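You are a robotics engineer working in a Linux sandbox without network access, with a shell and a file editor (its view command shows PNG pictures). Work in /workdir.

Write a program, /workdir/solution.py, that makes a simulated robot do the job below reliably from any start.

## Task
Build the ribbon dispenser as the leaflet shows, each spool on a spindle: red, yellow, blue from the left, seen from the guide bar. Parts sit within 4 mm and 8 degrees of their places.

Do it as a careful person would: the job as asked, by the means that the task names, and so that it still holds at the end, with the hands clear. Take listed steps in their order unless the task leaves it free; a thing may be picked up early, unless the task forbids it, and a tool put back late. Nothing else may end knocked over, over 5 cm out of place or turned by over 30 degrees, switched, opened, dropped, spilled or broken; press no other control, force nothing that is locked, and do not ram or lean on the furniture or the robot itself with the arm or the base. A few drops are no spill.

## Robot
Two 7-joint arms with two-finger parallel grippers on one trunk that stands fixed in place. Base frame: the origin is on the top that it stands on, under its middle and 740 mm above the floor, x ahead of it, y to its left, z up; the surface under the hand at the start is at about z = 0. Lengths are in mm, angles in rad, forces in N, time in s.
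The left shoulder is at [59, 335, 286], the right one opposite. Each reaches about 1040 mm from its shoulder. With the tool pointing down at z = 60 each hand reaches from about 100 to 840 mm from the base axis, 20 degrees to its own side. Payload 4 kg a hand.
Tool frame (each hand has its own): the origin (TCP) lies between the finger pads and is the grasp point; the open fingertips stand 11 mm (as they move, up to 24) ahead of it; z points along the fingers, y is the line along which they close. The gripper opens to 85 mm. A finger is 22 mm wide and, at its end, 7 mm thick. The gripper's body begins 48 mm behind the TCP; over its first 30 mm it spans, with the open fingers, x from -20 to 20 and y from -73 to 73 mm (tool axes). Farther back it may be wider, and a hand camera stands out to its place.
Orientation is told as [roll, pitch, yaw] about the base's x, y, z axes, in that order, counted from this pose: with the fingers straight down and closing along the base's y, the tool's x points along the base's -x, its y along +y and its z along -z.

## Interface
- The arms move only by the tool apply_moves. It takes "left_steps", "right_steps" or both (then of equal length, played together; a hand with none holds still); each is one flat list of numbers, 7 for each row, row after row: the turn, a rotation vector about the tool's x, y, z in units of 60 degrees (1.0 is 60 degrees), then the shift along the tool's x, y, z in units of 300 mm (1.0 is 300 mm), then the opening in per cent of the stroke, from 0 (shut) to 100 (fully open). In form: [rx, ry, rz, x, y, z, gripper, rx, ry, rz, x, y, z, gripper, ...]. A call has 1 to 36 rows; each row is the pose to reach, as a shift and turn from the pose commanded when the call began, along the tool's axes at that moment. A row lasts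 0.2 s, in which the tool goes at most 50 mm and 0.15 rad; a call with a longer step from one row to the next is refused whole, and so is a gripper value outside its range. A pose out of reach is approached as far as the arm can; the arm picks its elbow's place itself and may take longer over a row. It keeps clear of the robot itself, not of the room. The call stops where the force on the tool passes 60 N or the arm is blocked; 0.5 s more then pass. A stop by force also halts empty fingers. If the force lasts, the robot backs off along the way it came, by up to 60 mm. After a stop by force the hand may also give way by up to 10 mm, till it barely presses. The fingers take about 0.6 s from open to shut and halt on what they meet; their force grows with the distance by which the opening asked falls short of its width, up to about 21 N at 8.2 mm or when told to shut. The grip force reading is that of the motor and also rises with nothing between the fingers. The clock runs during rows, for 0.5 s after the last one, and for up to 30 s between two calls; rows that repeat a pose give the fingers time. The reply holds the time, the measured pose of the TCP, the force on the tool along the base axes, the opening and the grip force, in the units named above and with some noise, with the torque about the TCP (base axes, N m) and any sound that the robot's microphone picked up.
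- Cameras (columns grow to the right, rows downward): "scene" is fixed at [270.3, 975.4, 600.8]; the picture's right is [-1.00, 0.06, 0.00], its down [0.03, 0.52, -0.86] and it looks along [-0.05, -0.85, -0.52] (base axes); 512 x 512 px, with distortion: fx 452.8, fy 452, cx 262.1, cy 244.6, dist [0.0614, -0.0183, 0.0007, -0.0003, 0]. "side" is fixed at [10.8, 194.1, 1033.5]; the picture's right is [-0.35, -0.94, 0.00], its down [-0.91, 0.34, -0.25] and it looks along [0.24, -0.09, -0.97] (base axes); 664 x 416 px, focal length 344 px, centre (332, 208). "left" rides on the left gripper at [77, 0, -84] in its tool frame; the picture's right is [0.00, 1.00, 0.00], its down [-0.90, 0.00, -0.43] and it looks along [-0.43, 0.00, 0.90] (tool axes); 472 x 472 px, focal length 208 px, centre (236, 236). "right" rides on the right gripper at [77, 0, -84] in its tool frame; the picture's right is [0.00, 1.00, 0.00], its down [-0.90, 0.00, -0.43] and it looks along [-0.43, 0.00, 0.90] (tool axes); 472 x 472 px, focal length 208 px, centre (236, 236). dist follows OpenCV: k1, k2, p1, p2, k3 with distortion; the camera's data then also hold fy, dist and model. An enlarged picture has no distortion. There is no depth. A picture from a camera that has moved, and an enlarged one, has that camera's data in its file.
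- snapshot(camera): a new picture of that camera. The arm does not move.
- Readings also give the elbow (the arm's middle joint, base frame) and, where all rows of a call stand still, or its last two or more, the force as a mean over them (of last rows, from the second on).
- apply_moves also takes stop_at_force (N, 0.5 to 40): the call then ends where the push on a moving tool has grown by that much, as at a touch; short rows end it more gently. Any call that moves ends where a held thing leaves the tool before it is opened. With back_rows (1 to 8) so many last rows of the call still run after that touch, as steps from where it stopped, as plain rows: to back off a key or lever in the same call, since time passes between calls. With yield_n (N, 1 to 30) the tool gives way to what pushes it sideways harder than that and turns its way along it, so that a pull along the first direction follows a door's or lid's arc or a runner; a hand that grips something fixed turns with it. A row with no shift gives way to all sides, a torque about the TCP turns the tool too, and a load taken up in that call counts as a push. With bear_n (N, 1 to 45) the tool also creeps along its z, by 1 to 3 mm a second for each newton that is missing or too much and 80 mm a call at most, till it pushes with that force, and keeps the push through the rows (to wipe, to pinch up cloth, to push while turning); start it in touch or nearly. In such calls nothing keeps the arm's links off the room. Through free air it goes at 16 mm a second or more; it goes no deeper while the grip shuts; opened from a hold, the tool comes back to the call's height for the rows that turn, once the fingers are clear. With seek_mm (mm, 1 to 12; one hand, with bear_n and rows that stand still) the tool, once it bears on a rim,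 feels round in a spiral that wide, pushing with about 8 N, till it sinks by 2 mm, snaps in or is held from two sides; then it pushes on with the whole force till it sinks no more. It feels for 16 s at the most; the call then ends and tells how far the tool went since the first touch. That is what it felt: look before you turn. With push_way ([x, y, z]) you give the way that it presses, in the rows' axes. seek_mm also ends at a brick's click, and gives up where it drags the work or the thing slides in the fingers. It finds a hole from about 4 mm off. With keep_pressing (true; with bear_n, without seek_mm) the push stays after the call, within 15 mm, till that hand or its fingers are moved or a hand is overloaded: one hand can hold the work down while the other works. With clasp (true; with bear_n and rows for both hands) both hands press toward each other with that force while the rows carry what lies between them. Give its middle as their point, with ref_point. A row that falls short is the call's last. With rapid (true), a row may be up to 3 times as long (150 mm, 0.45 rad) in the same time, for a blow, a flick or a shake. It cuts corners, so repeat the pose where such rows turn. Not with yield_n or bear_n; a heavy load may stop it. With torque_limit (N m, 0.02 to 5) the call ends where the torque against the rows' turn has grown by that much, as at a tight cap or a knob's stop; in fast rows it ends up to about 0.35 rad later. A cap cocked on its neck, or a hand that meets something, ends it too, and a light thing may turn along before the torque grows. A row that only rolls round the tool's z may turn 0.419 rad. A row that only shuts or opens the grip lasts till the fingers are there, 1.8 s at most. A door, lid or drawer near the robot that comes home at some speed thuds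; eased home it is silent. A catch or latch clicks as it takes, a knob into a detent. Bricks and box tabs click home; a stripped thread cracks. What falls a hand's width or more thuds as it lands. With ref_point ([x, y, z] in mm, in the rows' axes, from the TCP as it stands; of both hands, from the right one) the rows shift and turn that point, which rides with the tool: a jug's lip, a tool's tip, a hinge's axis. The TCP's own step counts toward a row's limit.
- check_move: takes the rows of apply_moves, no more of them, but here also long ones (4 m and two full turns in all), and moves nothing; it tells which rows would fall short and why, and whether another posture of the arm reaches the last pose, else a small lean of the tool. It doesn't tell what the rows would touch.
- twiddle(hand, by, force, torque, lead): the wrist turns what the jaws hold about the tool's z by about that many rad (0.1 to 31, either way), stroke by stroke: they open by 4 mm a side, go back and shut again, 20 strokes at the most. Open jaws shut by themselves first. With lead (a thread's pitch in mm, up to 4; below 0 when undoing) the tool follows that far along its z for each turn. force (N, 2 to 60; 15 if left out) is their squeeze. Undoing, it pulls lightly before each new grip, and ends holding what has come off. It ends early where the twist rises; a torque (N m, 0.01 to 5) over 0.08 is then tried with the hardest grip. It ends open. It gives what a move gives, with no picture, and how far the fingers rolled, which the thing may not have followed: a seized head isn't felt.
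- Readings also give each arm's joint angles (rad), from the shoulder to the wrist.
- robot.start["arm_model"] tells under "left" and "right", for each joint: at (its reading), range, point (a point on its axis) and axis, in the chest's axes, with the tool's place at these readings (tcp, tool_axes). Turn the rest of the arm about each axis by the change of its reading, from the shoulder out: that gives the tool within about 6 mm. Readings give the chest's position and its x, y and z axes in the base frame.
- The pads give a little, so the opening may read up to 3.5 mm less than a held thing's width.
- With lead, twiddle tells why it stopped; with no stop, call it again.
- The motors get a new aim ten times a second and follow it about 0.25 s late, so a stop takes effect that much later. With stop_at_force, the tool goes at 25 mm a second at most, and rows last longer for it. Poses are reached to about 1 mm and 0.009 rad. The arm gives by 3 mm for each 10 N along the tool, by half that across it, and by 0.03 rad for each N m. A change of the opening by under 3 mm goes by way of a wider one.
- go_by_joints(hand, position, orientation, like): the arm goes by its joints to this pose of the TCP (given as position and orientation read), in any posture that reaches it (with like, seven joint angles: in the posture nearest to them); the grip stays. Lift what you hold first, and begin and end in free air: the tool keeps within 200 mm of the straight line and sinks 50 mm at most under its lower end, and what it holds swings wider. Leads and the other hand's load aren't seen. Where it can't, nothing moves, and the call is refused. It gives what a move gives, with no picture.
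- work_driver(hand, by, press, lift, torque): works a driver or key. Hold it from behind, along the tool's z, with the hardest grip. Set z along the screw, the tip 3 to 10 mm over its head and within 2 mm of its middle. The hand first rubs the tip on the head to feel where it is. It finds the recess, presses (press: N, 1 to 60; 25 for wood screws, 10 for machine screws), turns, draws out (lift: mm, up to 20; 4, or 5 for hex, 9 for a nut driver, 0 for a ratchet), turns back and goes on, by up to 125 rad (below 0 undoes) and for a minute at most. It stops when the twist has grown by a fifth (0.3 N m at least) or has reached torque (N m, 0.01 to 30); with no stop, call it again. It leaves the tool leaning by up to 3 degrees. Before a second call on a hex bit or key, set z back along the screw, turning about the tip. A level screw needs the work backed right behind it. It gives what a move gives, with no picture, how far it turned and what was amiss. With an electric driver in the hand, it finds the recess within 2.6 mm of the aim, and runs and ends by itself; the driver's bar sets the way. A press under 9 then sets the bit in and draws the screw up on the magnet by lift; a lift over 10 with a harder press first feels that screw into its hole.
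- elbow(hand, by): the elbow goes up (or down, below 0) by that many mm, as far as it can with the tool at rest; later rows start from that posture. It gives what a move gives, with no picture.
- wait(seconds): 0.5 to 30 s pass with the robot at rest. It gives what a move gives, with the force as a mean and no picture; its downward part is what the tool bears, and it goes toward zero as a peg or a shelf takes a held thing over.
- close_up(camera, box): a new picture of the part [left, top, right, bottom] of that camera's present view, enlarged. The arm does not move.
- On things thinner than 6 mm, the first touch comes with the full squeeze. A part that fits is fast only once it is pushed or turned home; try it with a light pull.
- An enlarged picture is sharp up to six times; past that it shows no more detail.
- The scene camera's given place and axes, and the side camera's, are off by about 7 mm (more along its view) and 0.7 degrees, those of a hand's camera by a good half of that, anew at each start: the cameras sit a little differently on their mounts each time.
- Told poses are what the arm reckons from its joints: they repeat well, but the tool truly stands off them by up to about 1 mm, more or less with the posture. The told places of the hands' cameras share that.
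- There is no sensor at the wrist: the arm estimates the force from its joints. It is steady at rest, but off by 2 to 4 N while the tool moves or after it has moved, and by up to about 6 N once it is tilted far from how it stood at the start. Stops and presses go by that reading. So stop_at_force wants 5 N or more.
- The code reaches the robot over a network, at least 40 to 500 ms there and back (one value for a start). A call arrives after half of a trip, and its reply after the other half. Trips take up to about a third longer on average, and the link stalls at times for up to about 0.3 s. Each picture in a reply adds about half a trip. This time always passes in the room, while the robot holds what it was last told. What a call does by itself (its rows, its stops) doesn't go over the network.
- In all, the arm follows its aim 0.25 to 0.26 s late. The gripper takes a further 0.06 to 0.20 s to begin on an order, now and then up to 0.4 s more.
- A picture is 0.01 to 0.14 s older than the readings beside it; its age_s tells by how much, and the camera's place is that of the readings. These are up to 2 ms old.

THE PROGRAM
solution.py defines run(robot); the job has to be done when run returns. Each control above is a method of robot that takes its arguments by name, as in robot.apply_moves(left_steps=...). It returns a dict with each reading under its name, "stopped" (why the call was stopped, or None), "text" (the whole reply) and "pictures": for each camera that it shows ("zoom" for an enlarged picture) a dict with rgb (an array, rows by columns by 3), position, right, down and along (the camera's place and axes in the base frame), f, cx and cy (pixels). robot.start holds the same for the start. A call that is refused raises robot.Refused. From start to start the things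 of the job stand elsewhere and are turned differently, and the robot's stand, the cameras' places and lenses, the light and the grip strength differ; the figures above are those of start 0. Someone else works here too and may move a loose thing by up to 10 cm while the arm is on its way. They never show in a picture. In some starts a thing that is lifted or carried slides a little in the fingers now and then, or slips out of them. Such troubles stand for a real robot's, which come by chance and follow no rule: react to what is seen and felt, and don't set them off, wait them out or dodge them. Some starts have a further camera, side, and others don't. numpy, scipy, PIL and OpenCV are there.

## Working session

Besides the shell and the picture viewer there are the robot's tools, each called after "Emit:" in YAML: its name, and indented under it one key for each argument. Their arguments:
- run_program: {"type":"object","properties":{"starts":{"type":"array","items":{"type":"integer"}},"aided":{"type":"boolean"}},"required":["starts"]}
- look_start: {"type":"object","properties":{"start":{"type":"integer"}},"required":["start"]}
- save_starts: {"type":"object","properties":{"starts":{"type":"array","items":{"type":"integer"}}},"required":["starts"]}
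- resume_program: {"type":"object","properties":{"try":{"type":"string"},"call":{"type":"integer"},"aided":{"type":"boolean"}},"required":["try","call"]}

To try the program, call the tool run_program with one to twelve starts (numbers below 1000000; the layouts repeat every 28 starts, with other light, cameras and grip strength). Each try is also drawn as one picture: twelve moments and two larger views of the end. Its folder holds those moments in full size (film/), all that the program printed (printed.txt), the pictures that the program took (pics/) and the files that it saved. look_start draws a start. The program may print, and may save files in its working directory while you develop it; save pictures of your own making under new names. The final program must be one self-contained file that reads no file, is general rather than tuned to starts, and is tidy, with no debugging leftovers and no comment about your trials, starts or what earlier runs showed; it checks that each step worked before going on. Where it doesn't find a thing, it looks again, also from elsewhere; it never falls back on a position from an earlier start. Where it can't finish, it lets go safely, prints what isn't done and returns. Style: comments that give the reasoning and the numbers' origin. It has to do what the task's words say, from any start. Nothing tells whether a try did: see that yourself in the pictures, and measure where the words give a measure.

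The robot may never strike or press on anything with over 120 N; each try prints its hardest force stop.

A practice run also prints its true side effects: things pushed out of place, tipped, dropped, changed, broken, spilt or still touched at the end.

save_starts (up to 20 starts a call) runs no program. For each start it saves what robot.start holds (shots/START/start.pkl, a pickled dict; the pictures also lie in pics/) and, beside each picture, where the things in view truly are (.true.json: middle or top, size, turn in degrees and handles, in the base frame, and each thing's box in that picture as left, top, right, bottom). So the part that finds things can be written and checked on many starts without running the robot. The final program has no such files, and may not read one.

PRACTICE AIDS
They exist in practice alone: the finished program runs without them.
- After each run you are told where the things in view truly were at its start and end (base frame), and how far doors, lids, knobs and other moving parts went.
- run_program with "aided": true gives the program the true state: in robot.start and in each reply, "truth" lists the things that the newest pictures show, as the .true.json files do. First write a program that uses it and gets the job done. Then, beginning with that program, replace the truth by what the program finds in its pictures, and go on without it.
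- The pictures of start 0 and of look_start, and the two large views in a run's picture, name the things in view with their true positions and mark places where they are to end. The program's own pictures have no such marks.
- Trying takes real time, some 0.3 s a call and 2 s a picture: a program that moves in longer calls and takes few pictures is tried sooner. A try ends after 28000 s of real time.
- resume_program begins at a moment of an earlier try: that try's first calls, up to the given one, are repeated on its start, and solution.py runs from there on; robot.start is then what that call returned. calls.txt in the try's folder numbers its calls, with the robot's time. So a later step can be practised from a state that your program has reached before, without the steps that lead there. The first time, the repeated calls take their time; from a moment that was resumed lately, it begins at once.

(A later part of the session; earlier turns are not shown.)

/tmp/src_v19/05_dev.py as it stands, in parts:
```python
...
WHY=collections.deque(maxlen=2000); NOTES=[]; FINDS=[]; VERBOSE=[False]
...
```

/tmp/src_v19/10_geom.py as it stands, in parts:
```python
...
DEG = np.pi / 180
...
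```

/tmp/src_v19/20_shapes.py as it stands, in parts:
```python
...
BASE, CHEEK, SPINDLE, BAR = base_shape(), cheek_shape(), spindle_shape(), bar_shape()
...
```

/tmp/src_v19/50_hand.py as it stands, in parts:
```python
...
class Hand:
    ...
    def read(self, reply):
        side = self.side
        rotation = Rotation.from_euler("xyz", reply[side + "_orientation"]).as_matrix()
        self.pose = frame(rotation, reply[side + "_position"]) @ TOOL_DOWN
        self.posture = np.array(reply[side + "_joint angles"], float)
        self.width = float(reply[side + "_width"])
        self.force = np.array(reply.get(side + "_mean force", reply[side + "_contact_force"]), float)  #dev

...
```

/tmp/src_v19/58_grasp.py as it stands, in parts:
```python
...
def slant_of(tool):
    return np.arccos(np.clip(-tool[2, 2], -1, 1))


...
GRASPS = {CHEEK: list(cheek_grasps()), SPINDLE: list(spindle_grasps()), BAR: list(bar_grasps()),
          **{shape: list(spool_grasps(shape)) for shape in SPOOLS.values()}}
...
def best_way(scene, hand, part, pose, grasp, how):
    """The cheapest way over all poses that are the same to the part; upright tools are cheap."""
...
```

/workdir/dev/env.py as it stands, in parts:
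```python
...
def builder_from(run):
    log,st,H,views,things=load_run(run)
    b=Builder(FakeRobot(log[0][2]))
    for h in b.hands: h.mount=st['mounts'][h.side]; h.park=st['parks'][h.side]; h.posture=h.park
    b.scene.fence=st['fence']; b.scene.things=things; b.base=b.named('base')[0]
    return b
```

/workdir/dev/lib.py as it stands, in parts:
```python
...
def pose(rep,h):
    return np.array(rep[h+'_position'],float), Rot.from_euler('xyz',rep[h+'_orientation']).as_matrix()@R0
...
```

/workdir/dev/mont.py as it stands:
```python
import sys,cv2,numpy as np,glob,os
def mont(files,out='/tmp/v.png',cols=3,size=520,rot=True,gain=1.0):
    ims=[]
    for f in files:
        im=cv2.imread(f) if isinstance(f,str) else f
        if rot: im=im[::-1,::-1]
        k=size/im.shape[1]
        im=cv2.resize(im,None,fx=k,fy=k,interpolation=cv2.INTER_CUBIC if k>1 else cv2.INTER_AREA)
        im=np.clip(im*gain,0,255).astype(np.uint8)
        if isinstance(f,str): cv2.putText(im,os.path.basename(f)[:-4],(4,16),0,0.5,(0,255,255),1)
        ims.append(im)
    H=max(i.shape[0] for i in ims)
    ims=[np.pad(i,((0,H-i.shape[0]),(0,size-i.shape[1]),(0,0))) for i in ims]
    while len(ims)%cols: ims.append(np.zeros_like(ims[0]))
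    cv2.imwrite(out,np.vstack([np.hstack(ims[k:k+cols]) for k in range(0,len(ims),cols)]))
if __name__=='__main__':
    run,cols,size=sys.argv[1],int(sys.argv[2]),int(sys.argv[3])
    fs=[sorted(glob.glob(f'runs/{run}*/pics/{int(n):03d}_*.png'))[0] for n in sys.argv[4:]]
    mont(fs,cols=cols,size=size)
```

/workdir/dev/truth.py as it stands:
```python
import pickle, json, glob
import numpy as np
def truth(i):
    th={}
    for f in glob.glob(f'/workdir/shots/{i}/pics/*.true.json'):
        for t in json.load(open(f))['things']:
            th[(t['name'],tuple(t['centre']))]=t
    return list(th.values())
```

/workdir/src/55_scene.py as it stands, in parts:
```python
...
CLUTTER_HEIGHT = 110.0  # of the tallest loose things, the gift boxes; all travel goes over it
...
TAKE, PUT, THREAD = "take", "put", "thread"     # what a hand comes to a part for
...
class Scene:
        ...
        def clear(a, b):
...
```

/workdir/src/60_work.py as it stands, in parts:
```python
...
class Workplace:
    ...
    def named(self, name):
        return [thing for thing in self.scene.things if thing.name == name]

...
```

View /tmp/v.png

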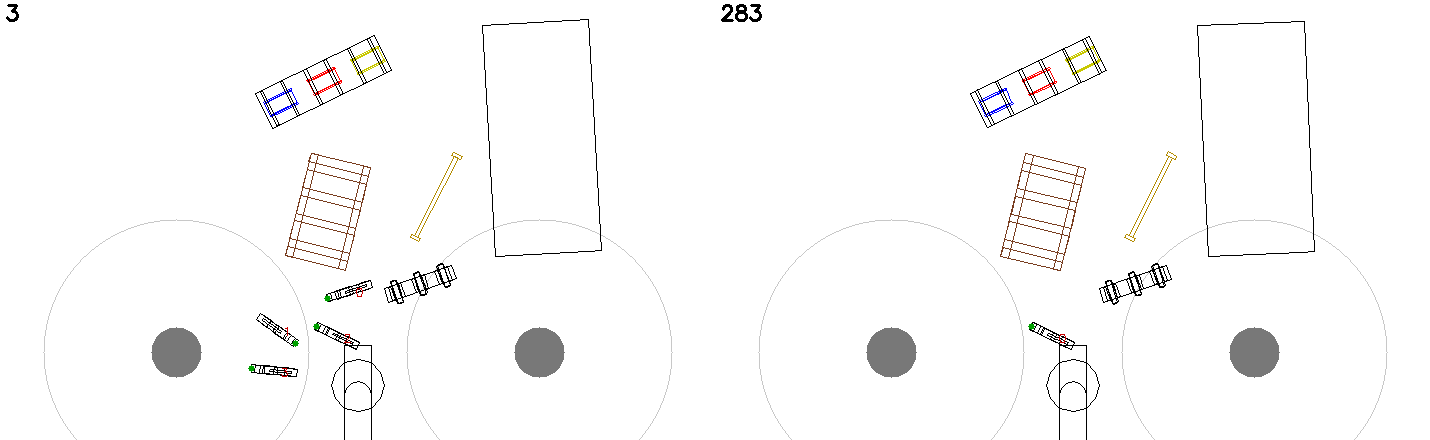

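```bash
cd /workdir; cat > /tmp/a283.py <<'E'
exec(open('/workdir/dev/env.py').read())
VERBOSE[0]=False
b=builder_from('020_start283'); b.scene.clutter=CLUTTER_HEIGHT
c=b.named('cheek')[0]
for h in b.hands:
  for g in GRASPS[CHEEK]:
    if not g.plain: continue
    WHY.clear(); w=best_way(b.scene,h,c,c.pose,g,TAKE)
    tool=c.pose@g.tool
    if h.side=='right' and slant_of(tool)<0.9: print(h.side,g.cost,round(slant_of(tool)/DEG),tool[:2,2],'cam',tool[:2,0],w is not None,collections.Counter(WHY).most_common(3))
E
python3 /tmp/a283.py | cut -c1-220
```

```text
right 0.0 0 [-0. -0.] cam [0.43 0.9 ] False [('fingers 20.0 -4.7 -13.7 -6.9 -8.1', 1), ('fingers 20.0 20.0 -7.6 -6.9 -8.1', 1), ('fingers 20.0 20.0 -0.6 -6.9 -8.1', 1)]
right 0.0 0 [-0. -0.] cam [-0.43 -0.9 ] False [('ik', 3), ('fingers 20.0 -4.7 -13.7 -6.9 -8.1', 1), ('fingers 20.0 20.0 -7.6 -6.9 -8.1', 1)]
right 0.0 6 [0.04 0.09] cam [0.43 0.9 ] False [('fingers 20.0 -4.7 -13.7 -10.6 -10.5', 1), ('fingers 20.0 20.0 -7.6 -10.6 -10.5', 1), ('fingers 20.0 20.0 -0.6 -10.6 -10.5', 1)]
right 0.0 6 [-0.05 -0.1 ] cam [-0.42 -0.9 ] False [('ik', 3), ('fingers 20.0 -4.7 -13.7 -3.0 -4.6', 1), ('fingers 20.0 20.0 -7.6 -3.0 -4.6', 1)]
right 0.0 6 [-0.05 -0.1 ] cam [0.42 0.9 ] False [('fingers 20.0 -4.7 -13.7 -3.0 -4.6', 1), ('fingers 20.0 20.0 -7.6 -3.0 -4.6', 1), ('fingers 20.0 20.0 -0.6 -3.0 -4.6', 1)]
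right 0.0 6 [0.04 0.09] cam [-0.43 -0.9 ] False [('ik', 2), ('fingers 20.0 -4.7 -13.7 -10.6 -10.5', 1), ('fingers 20.0 20.0 -7.6 -10.6 -10.5', 1)]
right 0.0 12 [0.09 0.19] cam [0.42 0.88] False [('fingers 19.9 -4.7 -13.7 -14.7 -14.8', 1), ('fingers 20.0 20.0 -7.6 -14.7 -14.8', 1), ('fingers 20.0 20.0 -0.6 -14.7 -14.8', 1)]
right 0.0 12 [-0.09 -0.19] cam [-0.42 -0.88] False [('ik', 5), ('fingers 20.0 -4.7 -13.7 1.0 -3.5', 1), ('fingers 20.0 20.0 -7.6 1.0 -2.3', 1)]
right 0.0 12 [-0.09 -0.19] cam [0.42 0.88] False [('fingers 20.0 -4.7 -13.7 1.0 -3.5', 1), ('fingers 20.0 20.0 -7.6 1.0 -2.3', 1), ('fingers 20.0 20.0 -0.6 1.0 -2.2', 1)]
right 0.0 12 [0.09 0.19] cam [-0.42 -0.88] False [('ik', 2), ('fingers 19.9 -4.7 -13.7 -14.7 -14.8', 1), ('fingers 20.0 20.0 -7.6 -14.7 -14.8', 1)]
right 0.0 20 [0.14 0.31] cam [0.4  0.85] False [('ik', 21)]
right 0.0 20 [-0.15 -0.31] cam [-0.4  -0.85] False [('ik', 7), ('fingers 20.0 -4.7 -13.7 1.3 -4.7', 1), ('fingers 20.0 20.0 -7.6 1.3 -2.4', 1)]
right 0.0 20 [-0.15 -0.31] cam [0.4  0.85] False [('fingers 20.0 -4.7 -13.7 1.3 -4.7', 1), ('fingers 20.0 20.0 -7.6 1.3 -2.4', 1), ('fingers 20.0 20.0 -0.6 3.6 1.7', 1)]
right 0.0 20 [0.14 0.31] cam [-0.4  -0.85] False [('ik', 21)]
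right 0.0 28 [0.2  0.42] cam [0.38 0.8 ] False [('ik', 21)]
right 0.0 28 [-0.2  -0.43] cam [-0.38 -0.8 ] False [('ik', 7), ('fingers 20.0 -4.7 -13.7 1.6 -5.6', 1), ('fingers 20.0 20.0 -7.6 1.6 -2.4', 1)]
right 0.0 28 [-0.2  -0.43] cam [0.38 0.8 ] False [('fingers 20.0 -4.7 -13.7 1.6 -5.6', 1), ('fingers 20.0 20.0 -7.6 1.6 -2.4', 1), ('fingers 20.0 20.0 -0.6 5.0 3.1', 1)]
right 0.0 28 [0.2  0.42] cam [-0.38 -0.8 ] False [('ik', 21)]
right 0.0 36 [0.25 0.53] cam [0.35 0.73] False [('ik', 21)]
right 0.0 36 [-0.25 -0.53] cam [-0.34 -0.73] False [('ik', 9), ('fingers 20.0 -4.7 -13.7 2.1 -6.3', 1), ('fingers 20.0 20.0 -7.6 2.1 -4.0', 1)]
right 0.0 36 [-0.25 -0.53] cam [0.34 0.73] False [('fingers 20.0 -4.7 -13.7 2.1 -6.3', 1), ('fingers 20.0 20.0 -7.6 2.1 -4.0', 1), ('fingers 20.0 20.0 -0.6 5.3 3.5', 1)]
right 0.0 36 [0.25 0.53] cam [-0.35 -0.73] False [('ik', 21)]
right 0.0 45 [0.3  0.64] cam [0.3  0.64] False [('ik', 21)]
right 0.0 45 [-0.3  -0.64] cam [-0.3  -0.64] False [('ik', 9), ('fingers 20.0 -4.7 -13.7 0.7 -6.6', 1), ('fingers 20.0 20.0 -7.6 0.7 -3.9', 1)]
right 0.0 45 [-0.3  -0.64] cam [0.3  0.64] False [('fingers 20.0 -4.7 -13.7 0.7 -6.6', 1), ('fingers 20.0 20.0 -7.6 0.7 -3.9', 1), ('fingers 20.0 20.0 -0.6 5.4 4.9', 1)]
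right 0.0 45 [0.3  0.64] cam [-0.3  -0.64] False [('ik', 21)]
right 0.8 0 [-0. -0.] cam [0.43 0.9 ] False [('fingers 20.0 -4.7 -13.7 -22.3 -22.7', 1), ('fingers 20.0 20.0 -7.6 -22.3 -22.7', 1), ('fingers 20.0 20.0 -0.6 -22.3 -22.7', 1)]
right 0.8 0 [-0. -0.] cam [-0.43 -0.9 ] False [('ik', 2), ('fingers 20.0 -4.7 -13.7 -22.3 -22.7', 1), ('fingers 20.0 20.0 -7.6 -22.3 -22.7', 1)]
right 0.8 6 [0.04 0.09] cam [0.43 0.9 ] False [('fingers 11.7 -4.7 -13.7 -22.7 -23.0', 1), ('fingers 20.0 20.0 -7.6 -22.6 -23.0', 1), ('fingers 20.0 20.0 -0.6 -22.6 -21.7', 1)]
right 0.8 6 [-0.05 -0.1 ] cam [-0.42 -0.9 ] False [('ik', 3), ('fingers 20.0 -4.7 -13.7 -21.6 -21.5', 1), ('fingers 20.0 20.0 -7.6 -21.6 -21.5', 1)]
right 0.8 6 [-0.05 -0.1 ] cam [0.42 0.9 ] False [('fingers 20.0 -4.7 -13.7 -21.6 -21.5', 1), ('fingers 20.0 20.0 -7.6 -21.6 -21.5', 1), ('fingers 20.0 20.0 -0.6 -21.6 -21.5', 1)]
right 0.8 6 [0.04 0.09] cam [-0.43 -0.9 ] False [('ik', 2), ('fingers 11.7 -4.7 -13.7 -22.7 -23.0', 1), ('fingers 20.0 20.0 -7.6 -22.6 -23.0', 1)]
right 0.8 12 [0.09 0.19] cam [0.42 0.88] False [('fingers 3.4 -4.7 -13.7 -23.0 -23.0', 1), ('fingers 20.0 20.0 -7.6 -23.0 -23.0', 1), ('fingers 20.0 20.0 -0.6 -23.0 -21.2', 1)]
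right 0.8 12 [-0.09 -0.19] cam [-0.42 -0.88] False [('ik', 5), ('fingers 20.0 -4.7 -13.7 -19.7 -20.1', 1), ('fingers 20.0 20.0 -7.6 -19.7 -19.7', 1)]
right 0.8 12 [-0.09 -0.19] cam [0.42 0.88] False [('fingers 20.0 -4.7 -13.7 -19.7 -20.1', 1), ('fingers 20.0 20.0 -7.6 -19.7 -19.7', 1), ('fingers 20.0 20.0 -0.6 -19.7 -19.7', 1)]
right 0.8 12 [0.09 0.19] cam [-0.42 -0.88] False [('fingers 3.4 -4.7 -13.7 -23.0 -23.0', 1), ('fingers 20.0 20.0 -7.6 -23.0 -23.0', 1), ('ik', 1)]
right 0.8 20 [0.14 0.31] cam [0.4  0.85] False [('ik', 21)]
right 0.8 20 [-0.15 -0.31] cam [-0.4  -0.85] False [('ik', 7), ('fingers 20.0 -4.7 -13.7 -16.7 -20.7', 1), ('fingers 20.0 20.0 -7.6 -16.7 -16.3', 1)]
right 0.8 20 [-0.15 -0.31] cam [0.4  0.85] False [('fingers 20.0 -4.7 -13.7 -16.7 -20.7', 1), ('fingers 20.0 20.0 -7.6 -16.7 -16.3', 1), ('fingers 20.0 20.0 -0.6 -16.2 -14.3', 1)]
right 0.8 20 [0.14 0.31] cam [-0.4  -0.85] False [('ik', 21)]
right 0.8 28 [0.2  0.42] cam [0.38 0.8 ] False [('ik', 21)]
right 0.8 28 [-0.2  -0.43] cam [-0.38 -0.8 ] False [('ik', 7), ('fingers 20.0 -4.7 -13.7 -13.0 -21.1', 1), ('fingers 20.0 20.0 -7.6 -13.0 -15.9', 1)]
right 0.8 28 [-0.2  -0.43] cam [0.38 0.8 ] False [('fingers 20.0 -4.7 -13.7 -13.0 -21.1', 1), ('fingers 20.0 20.0 -7.6 -13.0 -15.9', 1), ('fingers 20.0 20.0 -0.6 -10.6 -9.7', 1)]
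right 0.8 28 [0.2  0.42] cam [-0.38 -0.8 ] False [('ik', 21)]
right 0.8 36 [0.25 0.53] cam [0.35 0.73] False [('ik', 21)]
right 0.8 36 [-0.25 -0.53] cam [-0.34 -0.73] False [('ik', 9), ('fingers 20.0 -4.7 -13.7 -11.0 -19.9', 1), ('fingers 20.0 20.0 -7.6 -11.0 -15.2', 1)]
right 0.8 36 [-0.25 -0.53] cam [0.34 0.73] False [('fingers 20.0 -4.7 -13.7 -11.0 -19.9', 1), ('fingers 20.0 20.0 -7.6 -11.0 -15.2', 1), ('fingers 20.0 20.0 -0.6 -9.2 -7.8', 1)]
right 0.8 36 [0.25 0.53] cam [-0.35 -0.73] False [('ik', 21)]
right 0.8 45 [0.3  0.64] cam [0.3  0.64] False [('ik', 21)]
right 0.8 45 [-0.3  -0.64] cam [-0.3  -0.64] False [('ik', 9), ('fingers 20.0 -4.7 -13.7 -8.4 -19.9', 1), ('fingers 20.0 20.0 -7.6 -8.4 -15.3', 1)]
right 0.8 45 [-0.3  -0.64] cam [0.3  0.64] False [('fingers 20.0 -4.7 -13.7 -8.4 -19.9', 1), ('fingers 20.0 20.0 -7.6 -8.4 -15.3', 1), ('fingers 20.0 20.0 -0.6 -5.1 -5.8', 1)]
right 0.8 45 [0.3  0.64] cam [-0.3  -0.64] False [('ik', 21)]
right 1.2 0 [-0. -0.] cam [0.43 0.9 ] False [('fingers 20.0 -4.7 -13.7 4.7 4.5', 1), ('fingers 20.0 20.0 -7.6 4.7 4.5', 1), ('fingers 20.0 20.0 -0.6 4.7 4.5', 1)]
right 1.2 0 [-0. -0.] cam [-0.43 -0.9 ] False [('ik', 3), ('fingers 20.0 -4.7 -13.7 4.7 4.5', 1), ('fingers 20.0 20.0 -7.6 4.7 4.5', 1)]
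right 1.2 6 [0.04 0.09] cam [0.43 0.9 ] False [('fingers 20.0 -4.7 -13.7 -0.7 -0.8', 1), ('fingers 20.0 20.0 -7.6 -0.7 -0.8', 1), ('fingers 20.0 20.0 -0.6 -0.7 -0.8', 1)]
right 1.2 6 [-0.05 -0.1 ] cam [-0.42 -0.9 ] False [('ik', 3), ('fingers 20.0 -4.7 -13.7 9.7 8.3', 1), ('fingers 20.0 20.0 -7.6 9.7 8.3', 1)]
right 1.2 6 [-0.05 -0.1 ] cam [0.42 0.9 ] False [('fingers 20.0 -4.7 -13.7 9.7 8.3', 1), ('fingers 20.0 20.0 -7.6 9.7 8.3', 1), ('fingers 20.0 20.0 -0.6 9.7 8.3', 1)]
right 1.2 6 [0.04 0.09] cam [-0.43 -0.9 ] False [('ik', 2), ('fingers 20.0 -4.7 -13.7 -0.7 -0.8', 1), ('fingers 20.0 20.0 -7.6 -0.7 -0.8', 1)]
right 1.2 12 [0.09 0.19] cam [0.42 0.88] False [('arm-2', 18), ('arm-11', 2), ('arm-17', 1)]
right 1.2 12 [-0.09 -0.19] cam [-0.42 -0.88] False [('ik', 5), ('fingers 20.0 -4.7 -13.7 14.5 9.4', 1), ('fingers 20.0 20.0 -7.6 14.5 11.0', 1)]
right 1.2 12 [-0.09 -0.19] cam [0.42 0.88] False [('fingers 20.0 -4.7 -13.7 14.5 9.4', 1), ('fingers 20.0 20.0 -7.6 14.5 11.0', 1), ('fingers 20.0 20.0 -0.6 14.5 12.3', 1)]
right 1.2 12 [0.09 0.19] cam [-0.42 -0.88] False [('arm-6', 12), ('ik', 6), ('arm-11', 2)]
right 1.2 20 [0.14 0.31] cam [0.4  0.85] False [('ik', 21)]
right 1.2 20 [-0.15 -0.31] cam [-0.4  -0.85] False [('ik', 7), ('fingers 20.0 -4.7 -13.7 14.5 8.2', 1), ('fingers 20.0 20.0 -7.6 14.5 10.0', 1)]
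right 1.2 20 [-0.15 -0.31] cam [0.4  0.85] False [('fingers 20.0 -4.7 -13.7 14.5 8.2', 1), ('fingers 20.0 20.0 -7.6 14.5 10.0', 1), ('fingers 20.0 20.0 -0.6 14.5 14.5', 1)]
right 1.2 20 [0.14 0.31] cam [-0.4  -0.85] False [('ik', 21)]
right 1.2 28 [0.2  0.42] cam [0.38 0.8 ] False [('ik', 21)]
right 1.2 28 [-0.2  -0.43] cam [-0.38 -0.8 ] False [('ik', 7), ('fingers 20.0 -4.7 -13.7 14.2 7.3', 1), ('fingers 20.0 20.0 -7.6 14.2 9.1', 1)]
right 1.2 28 [-0.2  -0.43] cam [0.38 0.8 ] False [('fingers 20.0 -4.7 -13.7 14.2 7.3', 1), ('fingers 20.0 20.0 -7.6 14.2 9.1', 1), ('fingers 20.0 20.0 -0.6 14.5 14.5', 1)]
right 1.2 28 [0.2  0.42] cam [-0.38 -0.8 ] False [('ik', 21)]
right 1.2 36 [0.25 0.53] cam [0.35 0.73] False [('ik', 21)]
right 1.2 36 [-0.25 -0.53] cam [-0.34 -0.73] False [('ik', 9), ('fingers 20.0 -4.7 -13.7 14.5 6.7', 1), ('fingers 20.0 20.0 -7.6 14.5 8.4', 1)]
right 1.2 36 [-0.25 -0.53] cam [0.34 0.73] False [('fingers 20.0 -4.7 -13.7 14.5 6.7', 1), ('fingers 20.0 20.0 -7.6 14.5 8.4', 1), ('fingers 20.0 20.0 -0.6 14.5 14.5', 1)]
right 1.2 36 [0.25 0.53] cam [-0.35 -0.73] False [('ik', 21)]
right 1.2 45 [0.3  0.64] cam [0.3  0.64] False [('ik', 21)]
right 1.2 45 [-0.3  -0.64] cam [-0.3  -0.64] False [('ik', 17), ('fingers 20.0 -4.7 -13.7 13.4 6.3', 1)]
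right 1.2 45 [-0.3  -0.64] cam [0.3  0.64] False [('ik', 14), ('fingers 20.0 -4.7 -13.7 13.4 6.3', 1)]
right 1.2 45 [0.3  0.64] cam [-0.3  -0.64] False [('ik', 21)]
```

```bash
cd /workdir && ls && wc -l src/*.py && ls runs 2>/dev/null | tail -5; ls
```

```text
__pycache__
dev
pics
runs
shots
solution.py
src
start0
    11 src/05_dev.py
    84 src/10_geom.py
   346 src/20_shapes.py
   247 src/30_view.py
   182 src/35_find.py
   118 src/40_arm.py
   180 src/50_hand.py
   197 src/55_scene.py
   242 src/58_grasp.py
   379 src/60_work.py
   549 src/70_job.py
  2535 total
020_start291
020_start293
020_start298
020_start304
020_start307
__pycache__
dev
pics
runs
shots
solution.py
src
start0
```

```bash
cd /workdir && cat src/55_scene.py
```

```text
# ----------------------------------------------------------------------------------------------
# What stands where, and ways for the arms between it. The robot keeps clear of itself but not
# of the room, so every move is checked here first.
# ----------------------------------------------------------------------------------------------

ARM_MARGIN = 6.0        # on top of the balls, which are a little larger than the links
TRAVEL_MARGIN = 16.0    # round the fingers and their load, between the places of work
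AMPLE = 20.0            # more room than this is no better
CLUTTER_HEIGHT = 110.0  # of the tallest loose things, the gift boxes; all travel goes over it
NEAREST, FARTHEST = 255.0, 690.0    # how far from its column a hand can hang straight down
MIDDLE = np.array([330.0, 0.0, 0.0])        # where both hands work well

TAKE, PUT, THREAD = "take", "put", "thread"     # what a hand comes to a part for

Way = collections.namedtuple("Way", "cost at empty loaded empty_posture loaded_posture")


def ball_gaps(points, balls):
    return (cdist(points, balls[:, :3]) - balls[:, 3]).min(1, initial=np.inf)


def outline(width=STROKE / 2, load=None):
    """Sparse points on the fingers and on what they hold (a Thing in the tool frame)."""
    points = sparse_hand_points(round(width))
    return points if load is None else np.vstack([points, apply(load.pose, load.shape.sparse_filling)])


class Scene:
    def __init__(self):
        self.things = []
        self.clutter = LEAFLET.corners[:, 2].max()      # the height of what may stand about unseen
        self.fence = UNFENCED

    def fence_in(self, views, hands):
        """Where the table shows no wall stands, so the arms stay within the outline of what showed."""
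        points = [hand.arm.shoulder[:2] + (x, y) for hand in hands for x in (-130, 130) for y in (-100, 100)]
        points += [corner[:2] for thing in self.things for corner in thing.bounds()]
        for view in views:
            table = (hue_names(view) == "table") & ~view.blocked
            table &= view.rgb[..., 1] > 0.7 * np.median(view.rgb[..., 1][table])   # dark grey is bluish too
            rows, columns = np.nonzero(cv2.erode(table.astype(np.uint8), np.ones((7, 7), np.uint8))[::4, ::4])
            rays = np.c_[(4 * np.c_[columns, rows] - view.centre) / view.f, np.ones(len(rows))] @ view.camera[:3, :3].T
            rays = rays[rays[:, 2] < -0.3]
            points += list(view.eye[:2] - rays[:, :2] * view.eye[2] / rays[:, 2:])
        self.fence = ConvexHull(points).equations

    def gaps(self, centres, radii, fixed, spared, floor):
        """Room round each ball or point, up to AMPLE. `fixed` are the balls of the other arm."""
        low, high = centres.min(0), centres.max(0)
        reach = radii.max() + AMPLE

        def near(middles, sizes):
            return np.linalg.norm(np.clip(middles, low, high) - middles, axis=-1) < sizes + reach

        gaps = np.minimum(centres[:, 2] - floor, reach)
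        for a, b, c in self.fence[(box_corners(low, high)[:, :2] @ self.fence[:, :2].T + self.fence[:, 2]).max(0) > -reach]:
            gaps = np.minimum(gaps, -(a * centres[:, 0] + b * centres[:, 1] + c))
        # From the robot's own parts, the fingers too keep the arm's margin.
        extra = np.maximum(ARM_MARGIN - radii, 0)
        for thing in [MAST, *self.things]:
            if thing not in spared and near(thing.middle, thing.shape.radius):
                gaps = np.minimum(gaps, thing.distance(centres, reach) - extra * (thing is MAST))
        return np.minimum(gaps, ball_gaps(centres, fixed[near(fixed[:, :3], fixed[:, 3])]) - extra) - radii

    def arm_room(self, hand, postures, other=None, floor=0.0):
        """The least room in mm beyond the margin; other is the other arm's posture, if not its present one."""
        arm = hand.arm
        balls, radii, moving = arm.balls(postures), arm.radii + ARM_MARGIN, arm.link_of > 1
        least = self.gaps(balls[:, moving].reshape(-1, 3), np.tile(radii[moving], len(postures)),
                          hand.other.balls(other), (), floor).min()
        far_end, near_end = arm.link_of > 5, arm.link_of < 4
        own = np.linalg.norm(balls[:, far_end, None] - balls[:, None, near_end], axis=3)
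        return min(least, AMPLE, (own - radii[far_end, None] - arm.radii[near_end]).min())

    def hand_room(self, hand, tools, points, margin, spared=(), other=None, floor=0.0):
        """The same for points that ride with the tool; they also keep clear of the hand's own column."""
        centres = (points @ tools[:, :3, :3].transpose(0, 2, 1) + tools[:, None, :3, 3]).reshape(-1, 3)
        fixed = np.vstack([hand.other.balls(other), hand.arm.column])
        return self.gaps(centres, np.full(1, margin), fixed, spared, floor).min()

    def room(self, hand, postures, points, margin, other=None, floor=0.0):
        return min(self.arm_room(hand, postures, other, floor),
                   self.hand_room(hand, hand.arm.tools(postures), points, margin, (), other, floor))

    def way(self, hand, part, grasp, how, at, empty, loaded):
        """How the hand can come to the part with its tool at the pose `at` and leave it, or None.

        empty and loaded are the corners of the two paths, as shifts from `at` out to free air.
        The cost grows as the room to obstacles and to the joints' ends gets scarce. The other
        arm is taken to be parked.
        """
        corners = np.array([*empty[::-1], np.zeros(3), *loaded])
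        legs = [np.linspace(a, b, int(np.linalg.norm(b - a) / 15) + 2) for a, b in zip(corners, corners[1:])]
        poses = np.tile(at, (sum(map(len, legs)), 1, 1))
        poses[:, :3, 3] += np.vstack(legs)
        turning_point = sum(map(len, legs[:len(empty)]))
        parked = hand.other.park
        for swivel in SWIVELS:
            postures, spare = hand.arm.solve(poses, np.full(len(poses), swivel))
            if spare.min() < 0.04 or np.abs(np.diff(postures, axis=0)).max() > 0.4:
                WHY.append("ik")  #dev
                continue
            wide = self.arm_room(hand, postures, parked)
            if wide >= 0:
                break
            WHY.append("arm%.0f" % wide)  #dev
        else:
            return None
        room = functools.partial(self.hand_room, hand, other=parked)
        load, width = Thing(part.name, part.shape, inverse(grasp.tool)), grasp.empty_width(how)
        body, own = apply(load.pose, load.shape.sparse_filling), part.family()
        # A part may be lifted off whatever it touches, but be put only on what is made to bear it.
        seats = [thing for thing in self.things if thing.distance(apply(at, body), 4).min() < 4 and (
            how == TAKE or thing.shape.core in CARRIERS or (how == THREAD and thing.shape in ROUND))]
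        if (room(poses[:1], outline(width), TRAVEL_MARGIN) < 0
                or room(poses[-1:], outline(load=load), TRAVEL_MARGIN, own) < 0
                or room(poses[turning_point:], body, 3, seats + own, floor=-7) < 0
                or room(poses[:turning_point + 2], hand_points(round(width)), 0.5, [part], floor=-1) < 0
                or room(poses[turning_point:], hand_points(round(grasp.width)), 0.5, own, floor=-1) < 0):
            WHY.append("fingers %.1f %.1f %.1f %.1f %.1f" % (room(poses[:1], outline(width), TRAVEL_MARGIN), room(poses[-1:], outline(load=load), TRAVEL_MARGIN, own), room(poses[turning_point:], body, 3, seats + own, floor=-7), room(poses[:turning_point + 2], hand_points(round(width)), 0.5, [part], floor=-1), room(poses[turning_point:], hand_points(round(grasp.width)), 0.5, own, floor=-1)))  #dev
            return None
        cost = abs(swivel) + 1 - wide / AMPLE + max(0.0, 1 - spare.min() / 0.25)
        return Way(cost, at, empty, loaded, postures[0], postures[-1])

    def stepping_stones(self, hand, ends):
        """Postures to go by: the ends raised or drawn in and out, those between, rings round the column."""
        arm, poses = hand.arm, []
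        tools = arm.tools(ends)
        for tool in tools:
            outward = unit((tool[:3, 3] - arm.shoulder) * (1, 1, 0))
            poses += [shift(*(out * outward + up * UP)) @ tool
                      for out in (0, 70, -70) for up in (0, 70, 160) if out or up]
        stones, slack = arm.solve(np.array(poses), np.zeros(len(poses)))
        between = np.linspace(*ends, 7)[1:-1]
        stones = [*stones[slack > 0], *between, *between - 0.3 * arm.signs * np.eye(7)[1]]      # also lifted
        for radius, height in ((290, 260), (400, 260), (300, 420), (230, 520)):
            ring = hand.hanging_posture(radius, height)
            for azimuth, wrist in itertools.product(np.arange(-150, 151, 30) * DEG, ends[:, 6]):
                stones.append(np.r_[azimuth * arm.signs[0], ring[1:6], wrist])
        if hand.load is None or not hand.load.riders:
            return stones
        # A loose spindle creeps out of a bore that slopes by 12 degrees, so the spool is kept level.
        tools = arm.tools(np.array(stones))
        bores = (tools @ hand.load.pose)[:, :3, 0]
        tools[:, :3, :3] = about(unit(np.cross(UP, bores)), np.arcsin(bores[:, 2])) @ tools[:, :3, :3]
        level, slack = arm.solve(tools, np.zeros(len(tools)))
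        return stones + list(level[slack > 0])

    def route(self, hand, goal, tilt=4 * DEG):
        """Postures that lead to the goal, with a clear straight line in joint space between them.

        On the way a spool may tilt by so much more than at the ends.
        """
        points = outline(hand.width, hand.load)
        ends = np.array([hand.posture, goal])
        room = functools.partial(self.room, hand, points=points, margin=TRAVEL_MARGIN,
                                 floor=self.clutter + ARM_MARGIN - TRAVEL_MARGIN)
        # An end that is already closer than the margin may stay that close, but no closer.
        least, steepest = min(0.0, room(ends) - 2), hand.bore_slope(ends) + tilt

        def clear(a, b):
            if any(np.abs(np.r_[a, b] - leg).max() < 0.1 for leg in hand.refused):
                return False
            sweep = np.abs(b - a) @ (700, 700, 500, 600, 300, 330, 130)     # mm for each rad, at most
            postures = np.linspace(a, b, int(sweep / 30) + 3)
            tools = hand.arm.tools(postures)
            track = tools[:, :3, 3]
            # What go_by_joints accepts, with some room: 200 mm off the line, 50 mm under its end.
            if np.linalg.norm(track - np.linspace(track[0], track[-1], len(track)), axis=1).max() > 150:
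                return False
            if track[:, 2].min() < min(track[0, 2], track[-1, 2]) - 35:
                return False
            return hand.bore_slope(postures) <= steepest and room(postures) >= least

        if clear(*ends):
            return [goal]
        stones = [stone for stone in self.stepping_stones(hand, ends) if hand.bore_slope(stone[None]) < steepest]
        nodes = np.array([*ends, *(stone for stone in stones if room(stone[None]) > 0)])
        lengths, checked = cdist(nodes, nodes) + 0.5, set()
        for _ in range(300):        # the shortest way, with its legs checked only when it uses them
            total, before = dijkstra(lengths, indices=1, return_predecessors=True)
            if np.isinf(total[0]):
                break
            path = [0]
            while path[-1] != 1:
                path.append(before[path[-1]])
            for a, b in zip(path, path[1:]):
                if (a, b) not in checked and not clear(nodes[a], nodes[b]):
                    lengths[a, b] = lengths[b, a] = 0       # no leg
                    break
                checked.add((a, b))
            else:
                return list(nodes[path[1:]])
        if hand.load is not None and hand.load.riders and tilt < 10 * DEG:
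            return self.route(hand, goal, 2 * tilt)
        raise Trouble(f"no clear way for the {hand.side} hand")
```

```bash
cd /workdir && cat src/58_grasp.py
```

```text
# ----------------------------------------------------------------------------------------------
# Grasps, and choosing the hand and the grasp for a step.
# ----------------------------------------------------------------------------------------------

CARRY_HEIGHT = CLUTTER_HEIGHT + 15      # of a load's underside
LEANS = np.array([0, 6, -6, 12, -12, 20, -20, 28, -28, 36, -36, 45, -45, 54, -54]) * DEG
ROLLS = np.r_[LEANS, np.arange(75, 286, 30) * DEG]
RIGHTING_LEANS = np.array([45, -45, 36, -36, 54, -54, 0]) * DEG
STEEPEST = 60 * DEG     # beyond this slant the wrist comes too near the table
FLIPS = (0.0, np.pi)
END_HOLD = 6.5          # how much of a spindle is between the pads

Plan = collections.namedtuple("Plan", "cost hand part grasp pick")


def same_poses(shape, pose):
    """All poses in which the part looks as it does in this one."""
    if shape in ROUND:
        return [levelled(pose) @ turn(x=roll) @ turn(z=flip) for roll in ROLLS for flip in FLIPS]
    return [pose @ turn(x=roll) @ turn(z=flip) for roll in FLIPS for flip in FLIPS][:4 if shape is BAR else 1]


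def slant_of(tool):
    return np.arccos(np.clip(-tool[2, 2], -1, 1))


class Grasp:
    """The tool's pose in the part's frame, the width held, the openings to come with and to let go."""

    def __init__(self, shape, cost, tool, width, opening, release, plain=True):
        self.shape, self.cost, self.tool = shape, cost, tool
        self.width, self.opening, self.release = width, opening, release
        self.plain = plain      # fit for building with; the others only fetch and right a fallen part

    def empty_width(self, how):
        return self.opening if how == TAKE else self.release

    def as_held(self, load):
        return Grasp(self.shape, 0.0, inverse(load.pose), self.width, self.opening, self.release, self.plain)

    def level(self):
        """The first of the STANCES in which a part that is held so can be left; None if in none."""
        fingers = hand_shape(round(self.width)).corners
        for level, stance in enumerate(STANCES[self.shape]):
            for same in same_poses(self.shape, stance):
                tool = same @ self.tool
                if slant_of(tool) < STEEPEST and (self.plain or apply(tool, fingers)[:, 2].min() > -1):
                    return level
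        return None


def pinch(point, behind_tips, width, yaw, lean=0.0):
    """The tool that closes to this width on a point, that far behind the fingertips.

    At yaw 0 it closes along y. It leans about its closing line.
    """
    return shift(*point) @ turn(z=yaw) @ TOOL_DOWN @ turn(y=lean) @ shift(z=behind_tips - tip_ahead(width))


def low_grasp(shape, level, cost, x, y, width, yaw, lean=0.0):
    """For a part in this stance: the pads' lowest corners close on (x, y), 1 mm over the table."""
    tool = pinch((x, y, 1), 0, width, yaw, lean) @ shift(PAD_HALF_WIDTH * np.sign(lean))
    return Grasp(shape, cost, inverse(STANCES[shape][level]) @ tool, width,
                 min(width + 12, STROKE), width + 8, plain=False)


def cheek_grasps():
    # Across the thickness, 29 mm deep, so that the knuckles clear the next cheek. Best is over
    # the centre of mass; the back and the slope serve where something stands close.
    for cost, point in ((0.0, (0, 4, 58)), (0.8, (0, 29, 54)), (1.2, (0, -12, 48))):
        for lean, flip in itertools.product(LEANS, FLIPS):
            yield Grasp(CHEEK, cost, pinch(point, 13, 14, np.pi / 2 + flip, lean), 14, 28, 23)
    for lean, flip in itertools.product(np.array([90, -90, 135, -135]) * DEG, FLIPS):     # on an edge, or upside down
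        yield Grasp(CHEEK, 1.0, pinch((0, 4, 33), -15, 14, np.pi / 2 + flip, lean), 14, 28, 23, plain=False)
    # Lying flat it is too wide (84) for the jaws, but not too high. The back and the slope make
    # a wedge, good only for lifting it out of a corner.
    for (level, top), flip in itertools.product(((3, -1), (4, 1)), FLIPS):
        for lean in RIGHTING_LEANS:
            yield low_grasp(CHEEK, level, 0.0, 0, 6, 74, np.pi / 2 + flip, lean)
        yield low_grasp(CHEEK, level, 2.0, 21 * top, 10.7, 62.5, flip)


def spindle_grasps():
    # By the last 6.5 mm of an end, which overhangs the rest by 8.5 mm. A deep hold survives a
    # slide; on the bare table the fingertips can reach only 4.5 mm under the axis. For threading
    # the spindle has to point to the camera's side, or the fingers would hide the spool.
    point = (21.5 - END_HOLD + PAD_HALF_WIDTH, 0, 0)
    for cost, depth, flip in ((0.0, 16, 0), (0.5, 10, 0), (1.0, 4.5, 0), (1.0, 4.5, np.pi)):
        yield Grasp(SPINDLE, cost, pinch(point, depth, 12, flip), 12, 24, 19, plain=not flip)
    for lean in RIGHTING_LEANS:
        yield low_grasp(SPINDLE, 0, 0.0, 8 * np.sign(lean), 0, 12, 0, lean)
    for y in (0, 7, -7):        # from end to end, where it has rolled against something
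        yield low_grasp(SPINDLE, 0, abs(y) / 10, 0, y, 43, np.pi / 2)


def spool_grasps(shape):
    # Across the ribbon, from rim to rim. Where the hand has to come from far to the side, only
    # a shallow hold keeps the lower finger off the rails.
    for (cost, depth), lean in itertools.product(((0.0, 18), (0.6, 8)), LEANS[[0, 3, 4, 5, 6]]):
        yield Grasp(shape, cost + 5 * abs(lean), pinch((0, 0, 0), depth, 56, 0, lean), 56, 65, 62)
    for lean in RIGHTING_LEANS:
        yield low_grasp(shape, 1, 0.0, 0, 0, 56, 0, lean)
    # Across the flanges, over the spindle.
    yield Grasp(shape, 0.5, pinch((0, 0, 19), 10, 30, np.pi / 2), 30, 40, 37, plain=False)


def bar_grasps():
    # At its middle. Between bar and spool a finger fits only if it holds no more than the top 11 mm.
    for (cost, depth), lean in itertools.product(((0.0, 15), (0.3, 11), (1.5, 6)), LEANS[:7]):
        yield Grasp(BAR, cost + 4 * abs(lean), pinch((0, 0, 12.9 - depth), 3, 7.6, 0, lean), 7.6, 24, 11)
    # No hold that a lying bar offers can roll it upright at the table, so it is stood on its end
    # in between. The hand leans toward the nearer end, which keeps its camera off the bar.
    for (level, width), lean in itertools.product(((0, 7.6), (2, 19.8)), RIGHTING_LEANS):
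        for x in (0, 30, 55) if lean else (0, 30, -30, 55, -55):
            yield low_grasp(BAR, level, abs(x) / 40, x * (np.sign(lean) or 1), 0, width, 0, lean)


# Not a hold: the jaws shut on both ends of a spool's spindle, and so put it in the middle.
CENTRING = Grasp(SPINDLE, 0.0, pinch((0, 0, 0), 12, 43, np.pi / 2), 43, STROKE, STROKE)
GRASPS = {CHEEK: list(cheek_grasps()), SPINDLE: list(spindle_grasps()), BAR: list(bar_grasps()),
          **{shape: list(spool_grasps(shape)) for shape in SPOOLS.values()}}


def way_to(scene, hand, part, pose, grasp, how):
    """The way to the part when it is at this pose: empty along the fingers, loaded straight up.

    A spindle goes into its spool lengthwise. Next to the mast the way up may slant away from it,
    or a part may first be drawn out from under its bracket.
    """
    at, shape = pose @ grasp.tool, part.shape
    width = grasp.empty_width(how)
    lowest = min(apply(pose, shape.corners)[:, 2].min(), apply(at, hand_shape(width).corners)[:, 2].min())
    if lowest < -3:
        return None
    if how == THREAD:
        empty = loaded = [37 * np.sign(grasp.tool[0, 3]) * pose[:3, 0]]
    else:
        depth = tip_ahead(width) - apply(inverse(grasp.tool), shape.corners)[:, 2].min()
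        empty = [-at[:3, 2] * min(depth + 10, 60)]
        loaded = [(50 if how == PUT and shape in SPOOLS.values() else 20) * UP]
    top, paths = (CARRY_HEIGHT - lowest) * UP, []
    if np.hypot(*pose[:2, 3]) < 170:
        away = unit(pose[:3, 3] * (1, 1, 0) + (40, 0, 0))
        paths += [(empty, loaded, top + 50 * away)]
        paths += [(empty, [30 * away + 3 * UP], top + 50 * away)] * (how == TAKE)
    for empty, loaded, top in [(empty, loaded, top), *paths]:
        way = scene.way(hand, part, grasp, how, at,
                        *([*path, path[-1] * (1, 1, 0) + top] for path in (empty, loaded)))
        if way is not None:
            return way
    return None


def best_way(scene, hand, part, pose, grasp, how):
    """The cheapest way over all poses that are the same to the part; upright tools are cheap."""
    best = None
    for same in sorted(same_poses(part.shape, pose), key=lambda same: slant_of(same @ grasp.tool)):
        cost = 2 * slant_of(same @ grasp.tool)
        if cost > 2 * STEEPEST or (best is not None and cost >= best.cost):
            break
        if how == THREAD:       # the fingers end up behind the spindle, pushing
            same = same @ shift(END_HOLD * np.sign(grasp.tool[0, 3]))
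        way = way_to(scene, hand, part, same, grasp, how)
        if way is not None and (best is None or cost + way.cost < best.cost):
            best = way._replace(cost=cost + way.cost)
    return best


def choices(hands, part, pose, plain=True):
    """(own cost, least cost of a way, hand, grasp) for the part at this pose, cheapest first."""
    found, alike = [], np.array(same_poses(part.shape, pose))
    for hand, grasp in itertools.product(hands, GRASPS[part.shape]):
        if grasp.plain or not plain:
            cost = grasp.cost + 0.3 * hand.parked() + hand.failures[grasp]
            cost += 0 if grasp.plain else 3 + 4 * grasp.level
            found.append((cost, 2 * min(map(slant_of, alike @ grasp.tool)), hand, grasp))
    return sorted(found, key=lambda choice: choice[0] + 2 * choice[1])


def holds(scene, hands, part, pose, how):
    """Yield a Plan for each hand and grasp that serves for the part at this pose, the plain ones first."""
    for cost, _, hand, grasp in choices(hands, part, pose, how != TAKE):
        way = best_way(scene, hand, part, pose, grasp, how)
        if way is not None:
            yield Plan(cost + way.cost, hand, part, grasp, way)


def best_plans(scene, hands, part, targets, how):
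    """For each target pose the cheapest way to take the part and bring it there, or None."""
    best = [None] * len(targets)
    for cost, least, hand, grasp in choices(hands, part, part.pose):
        hopeful = [k for k, plan in enumerate(best) if plan is None or plan.cost > cost + 2 * least]
        pick = best_way(scene, hand, part, part.pose, grasp, TAKE) if hopeful else None
        for k in hopeful if pick else []:
            place = best_way(scene, hand, part, targets[k], grasp, how)
            if place is not None and (best[k] is None or cost + pick.cost + place.cost < best[k].cost):
                best[k] = Plan(cost + pick.cost + place.cost, hand, part, grasp, pick)
    return best


def shoving_tools(part, along):
    """Poses of the shut hand just behind the part; those upright and behind its middle come first."""
    corners = apply(part.pose, part.shape.corners)
    ends = corners[np.argsort(corners @ np.cross(UP, along))[[0, -1]]]
    aims = [part.middle, *(part.middle + share * (end - part.middle) for share in (0.5, 1.05) for end in ends)]
    facing, backs = np.arctan2(along[1], along[0]), np.arange(0, 150, 3)
    tilts = [(0, 0), *((slant * DEG * x, slant * DEG * y) for slant in (25, 50) for x, y in ((1, 0), (-1, 0), (0, 1), (0, -1)))]
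    for aim, tilt, yaw in itertools.product(aims, tilts, np.arange(4) * np.pi / 2):
        tool = turn(z=facing) @ turn(*tilt) @ turn(z=yaw) @ TOOL_DOWN @ shift(z=-tip_ahead(0))
        points = apply(tool, sparse_hand_points(0))
        lift = max(aim[2] - 10, corners[:, 2].min() + 2) - apply(tool, hand_shape(0).corners)[:, 2].min()
        track = (aim[0], aim[1], lift) - backs[:, None] * along
        touching = np.flatnonzero(part.distance(points + track[:, None], 9).min(1) < 8)
        if len(touching):
            yield shift(*track[touching[-1]]) @ tool


def shove_plan(scene, hands, part, attempt):
    """A plan to push the part toward open ground within easy reach, or None."""
    body, own = apply(part.pose, part.shape.sparse_filling), part.family()
    lying, columns = body - body[:, 2].min() * UP, np.vstack([hand.arm.column for hand in hands])

    def gaps(points):
        return np.array([thing.distance(points, 1).min() for thing in [MAST, *scene.things] if thing not in own])

    def worth(push):
        room = scene.gaps(lying + push, np.full(1, 40.0), columns, own, -np.inf).min()
        return room - 0.3 * np.linalg.norm(part.middle + push - MIDDLE) - 0.1 * np.linalg.norm(push)

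    pushes = [apply(turn(z=angle), (length, 0, 0)) for angle in np.arange(16) * np.pi / 8 + attempt
              for length in (40, 70, 110)]
    pushes = [push for push in pushes if worth(push) > worth(0 * UP) and np.all(
        gaps(body + np.linspace(0 * push, push, 20)[:, None]) > np.minimum(gaps(body), 0) - 2)]
    for push in sorted(pushes, key=worth, reverse=True)[:20]:
        for at, hand in itertools.product(shoving_tools(part, unit(push)), sorted(hands, key=Hand.parked)):
            grasp = Grasp(part.shape, 0.0, inverse(part.pose) @ at, 0, 0, 0)
            back, top = push - 6 * unit(push), CARRY_HEIGHT * UP
            if way := scene.way(hand, part, grasp, TAKE, at, [top], [push, back, back + top]):
                return Plan(way.cost, hand, part, grasp, way)
    return None
```

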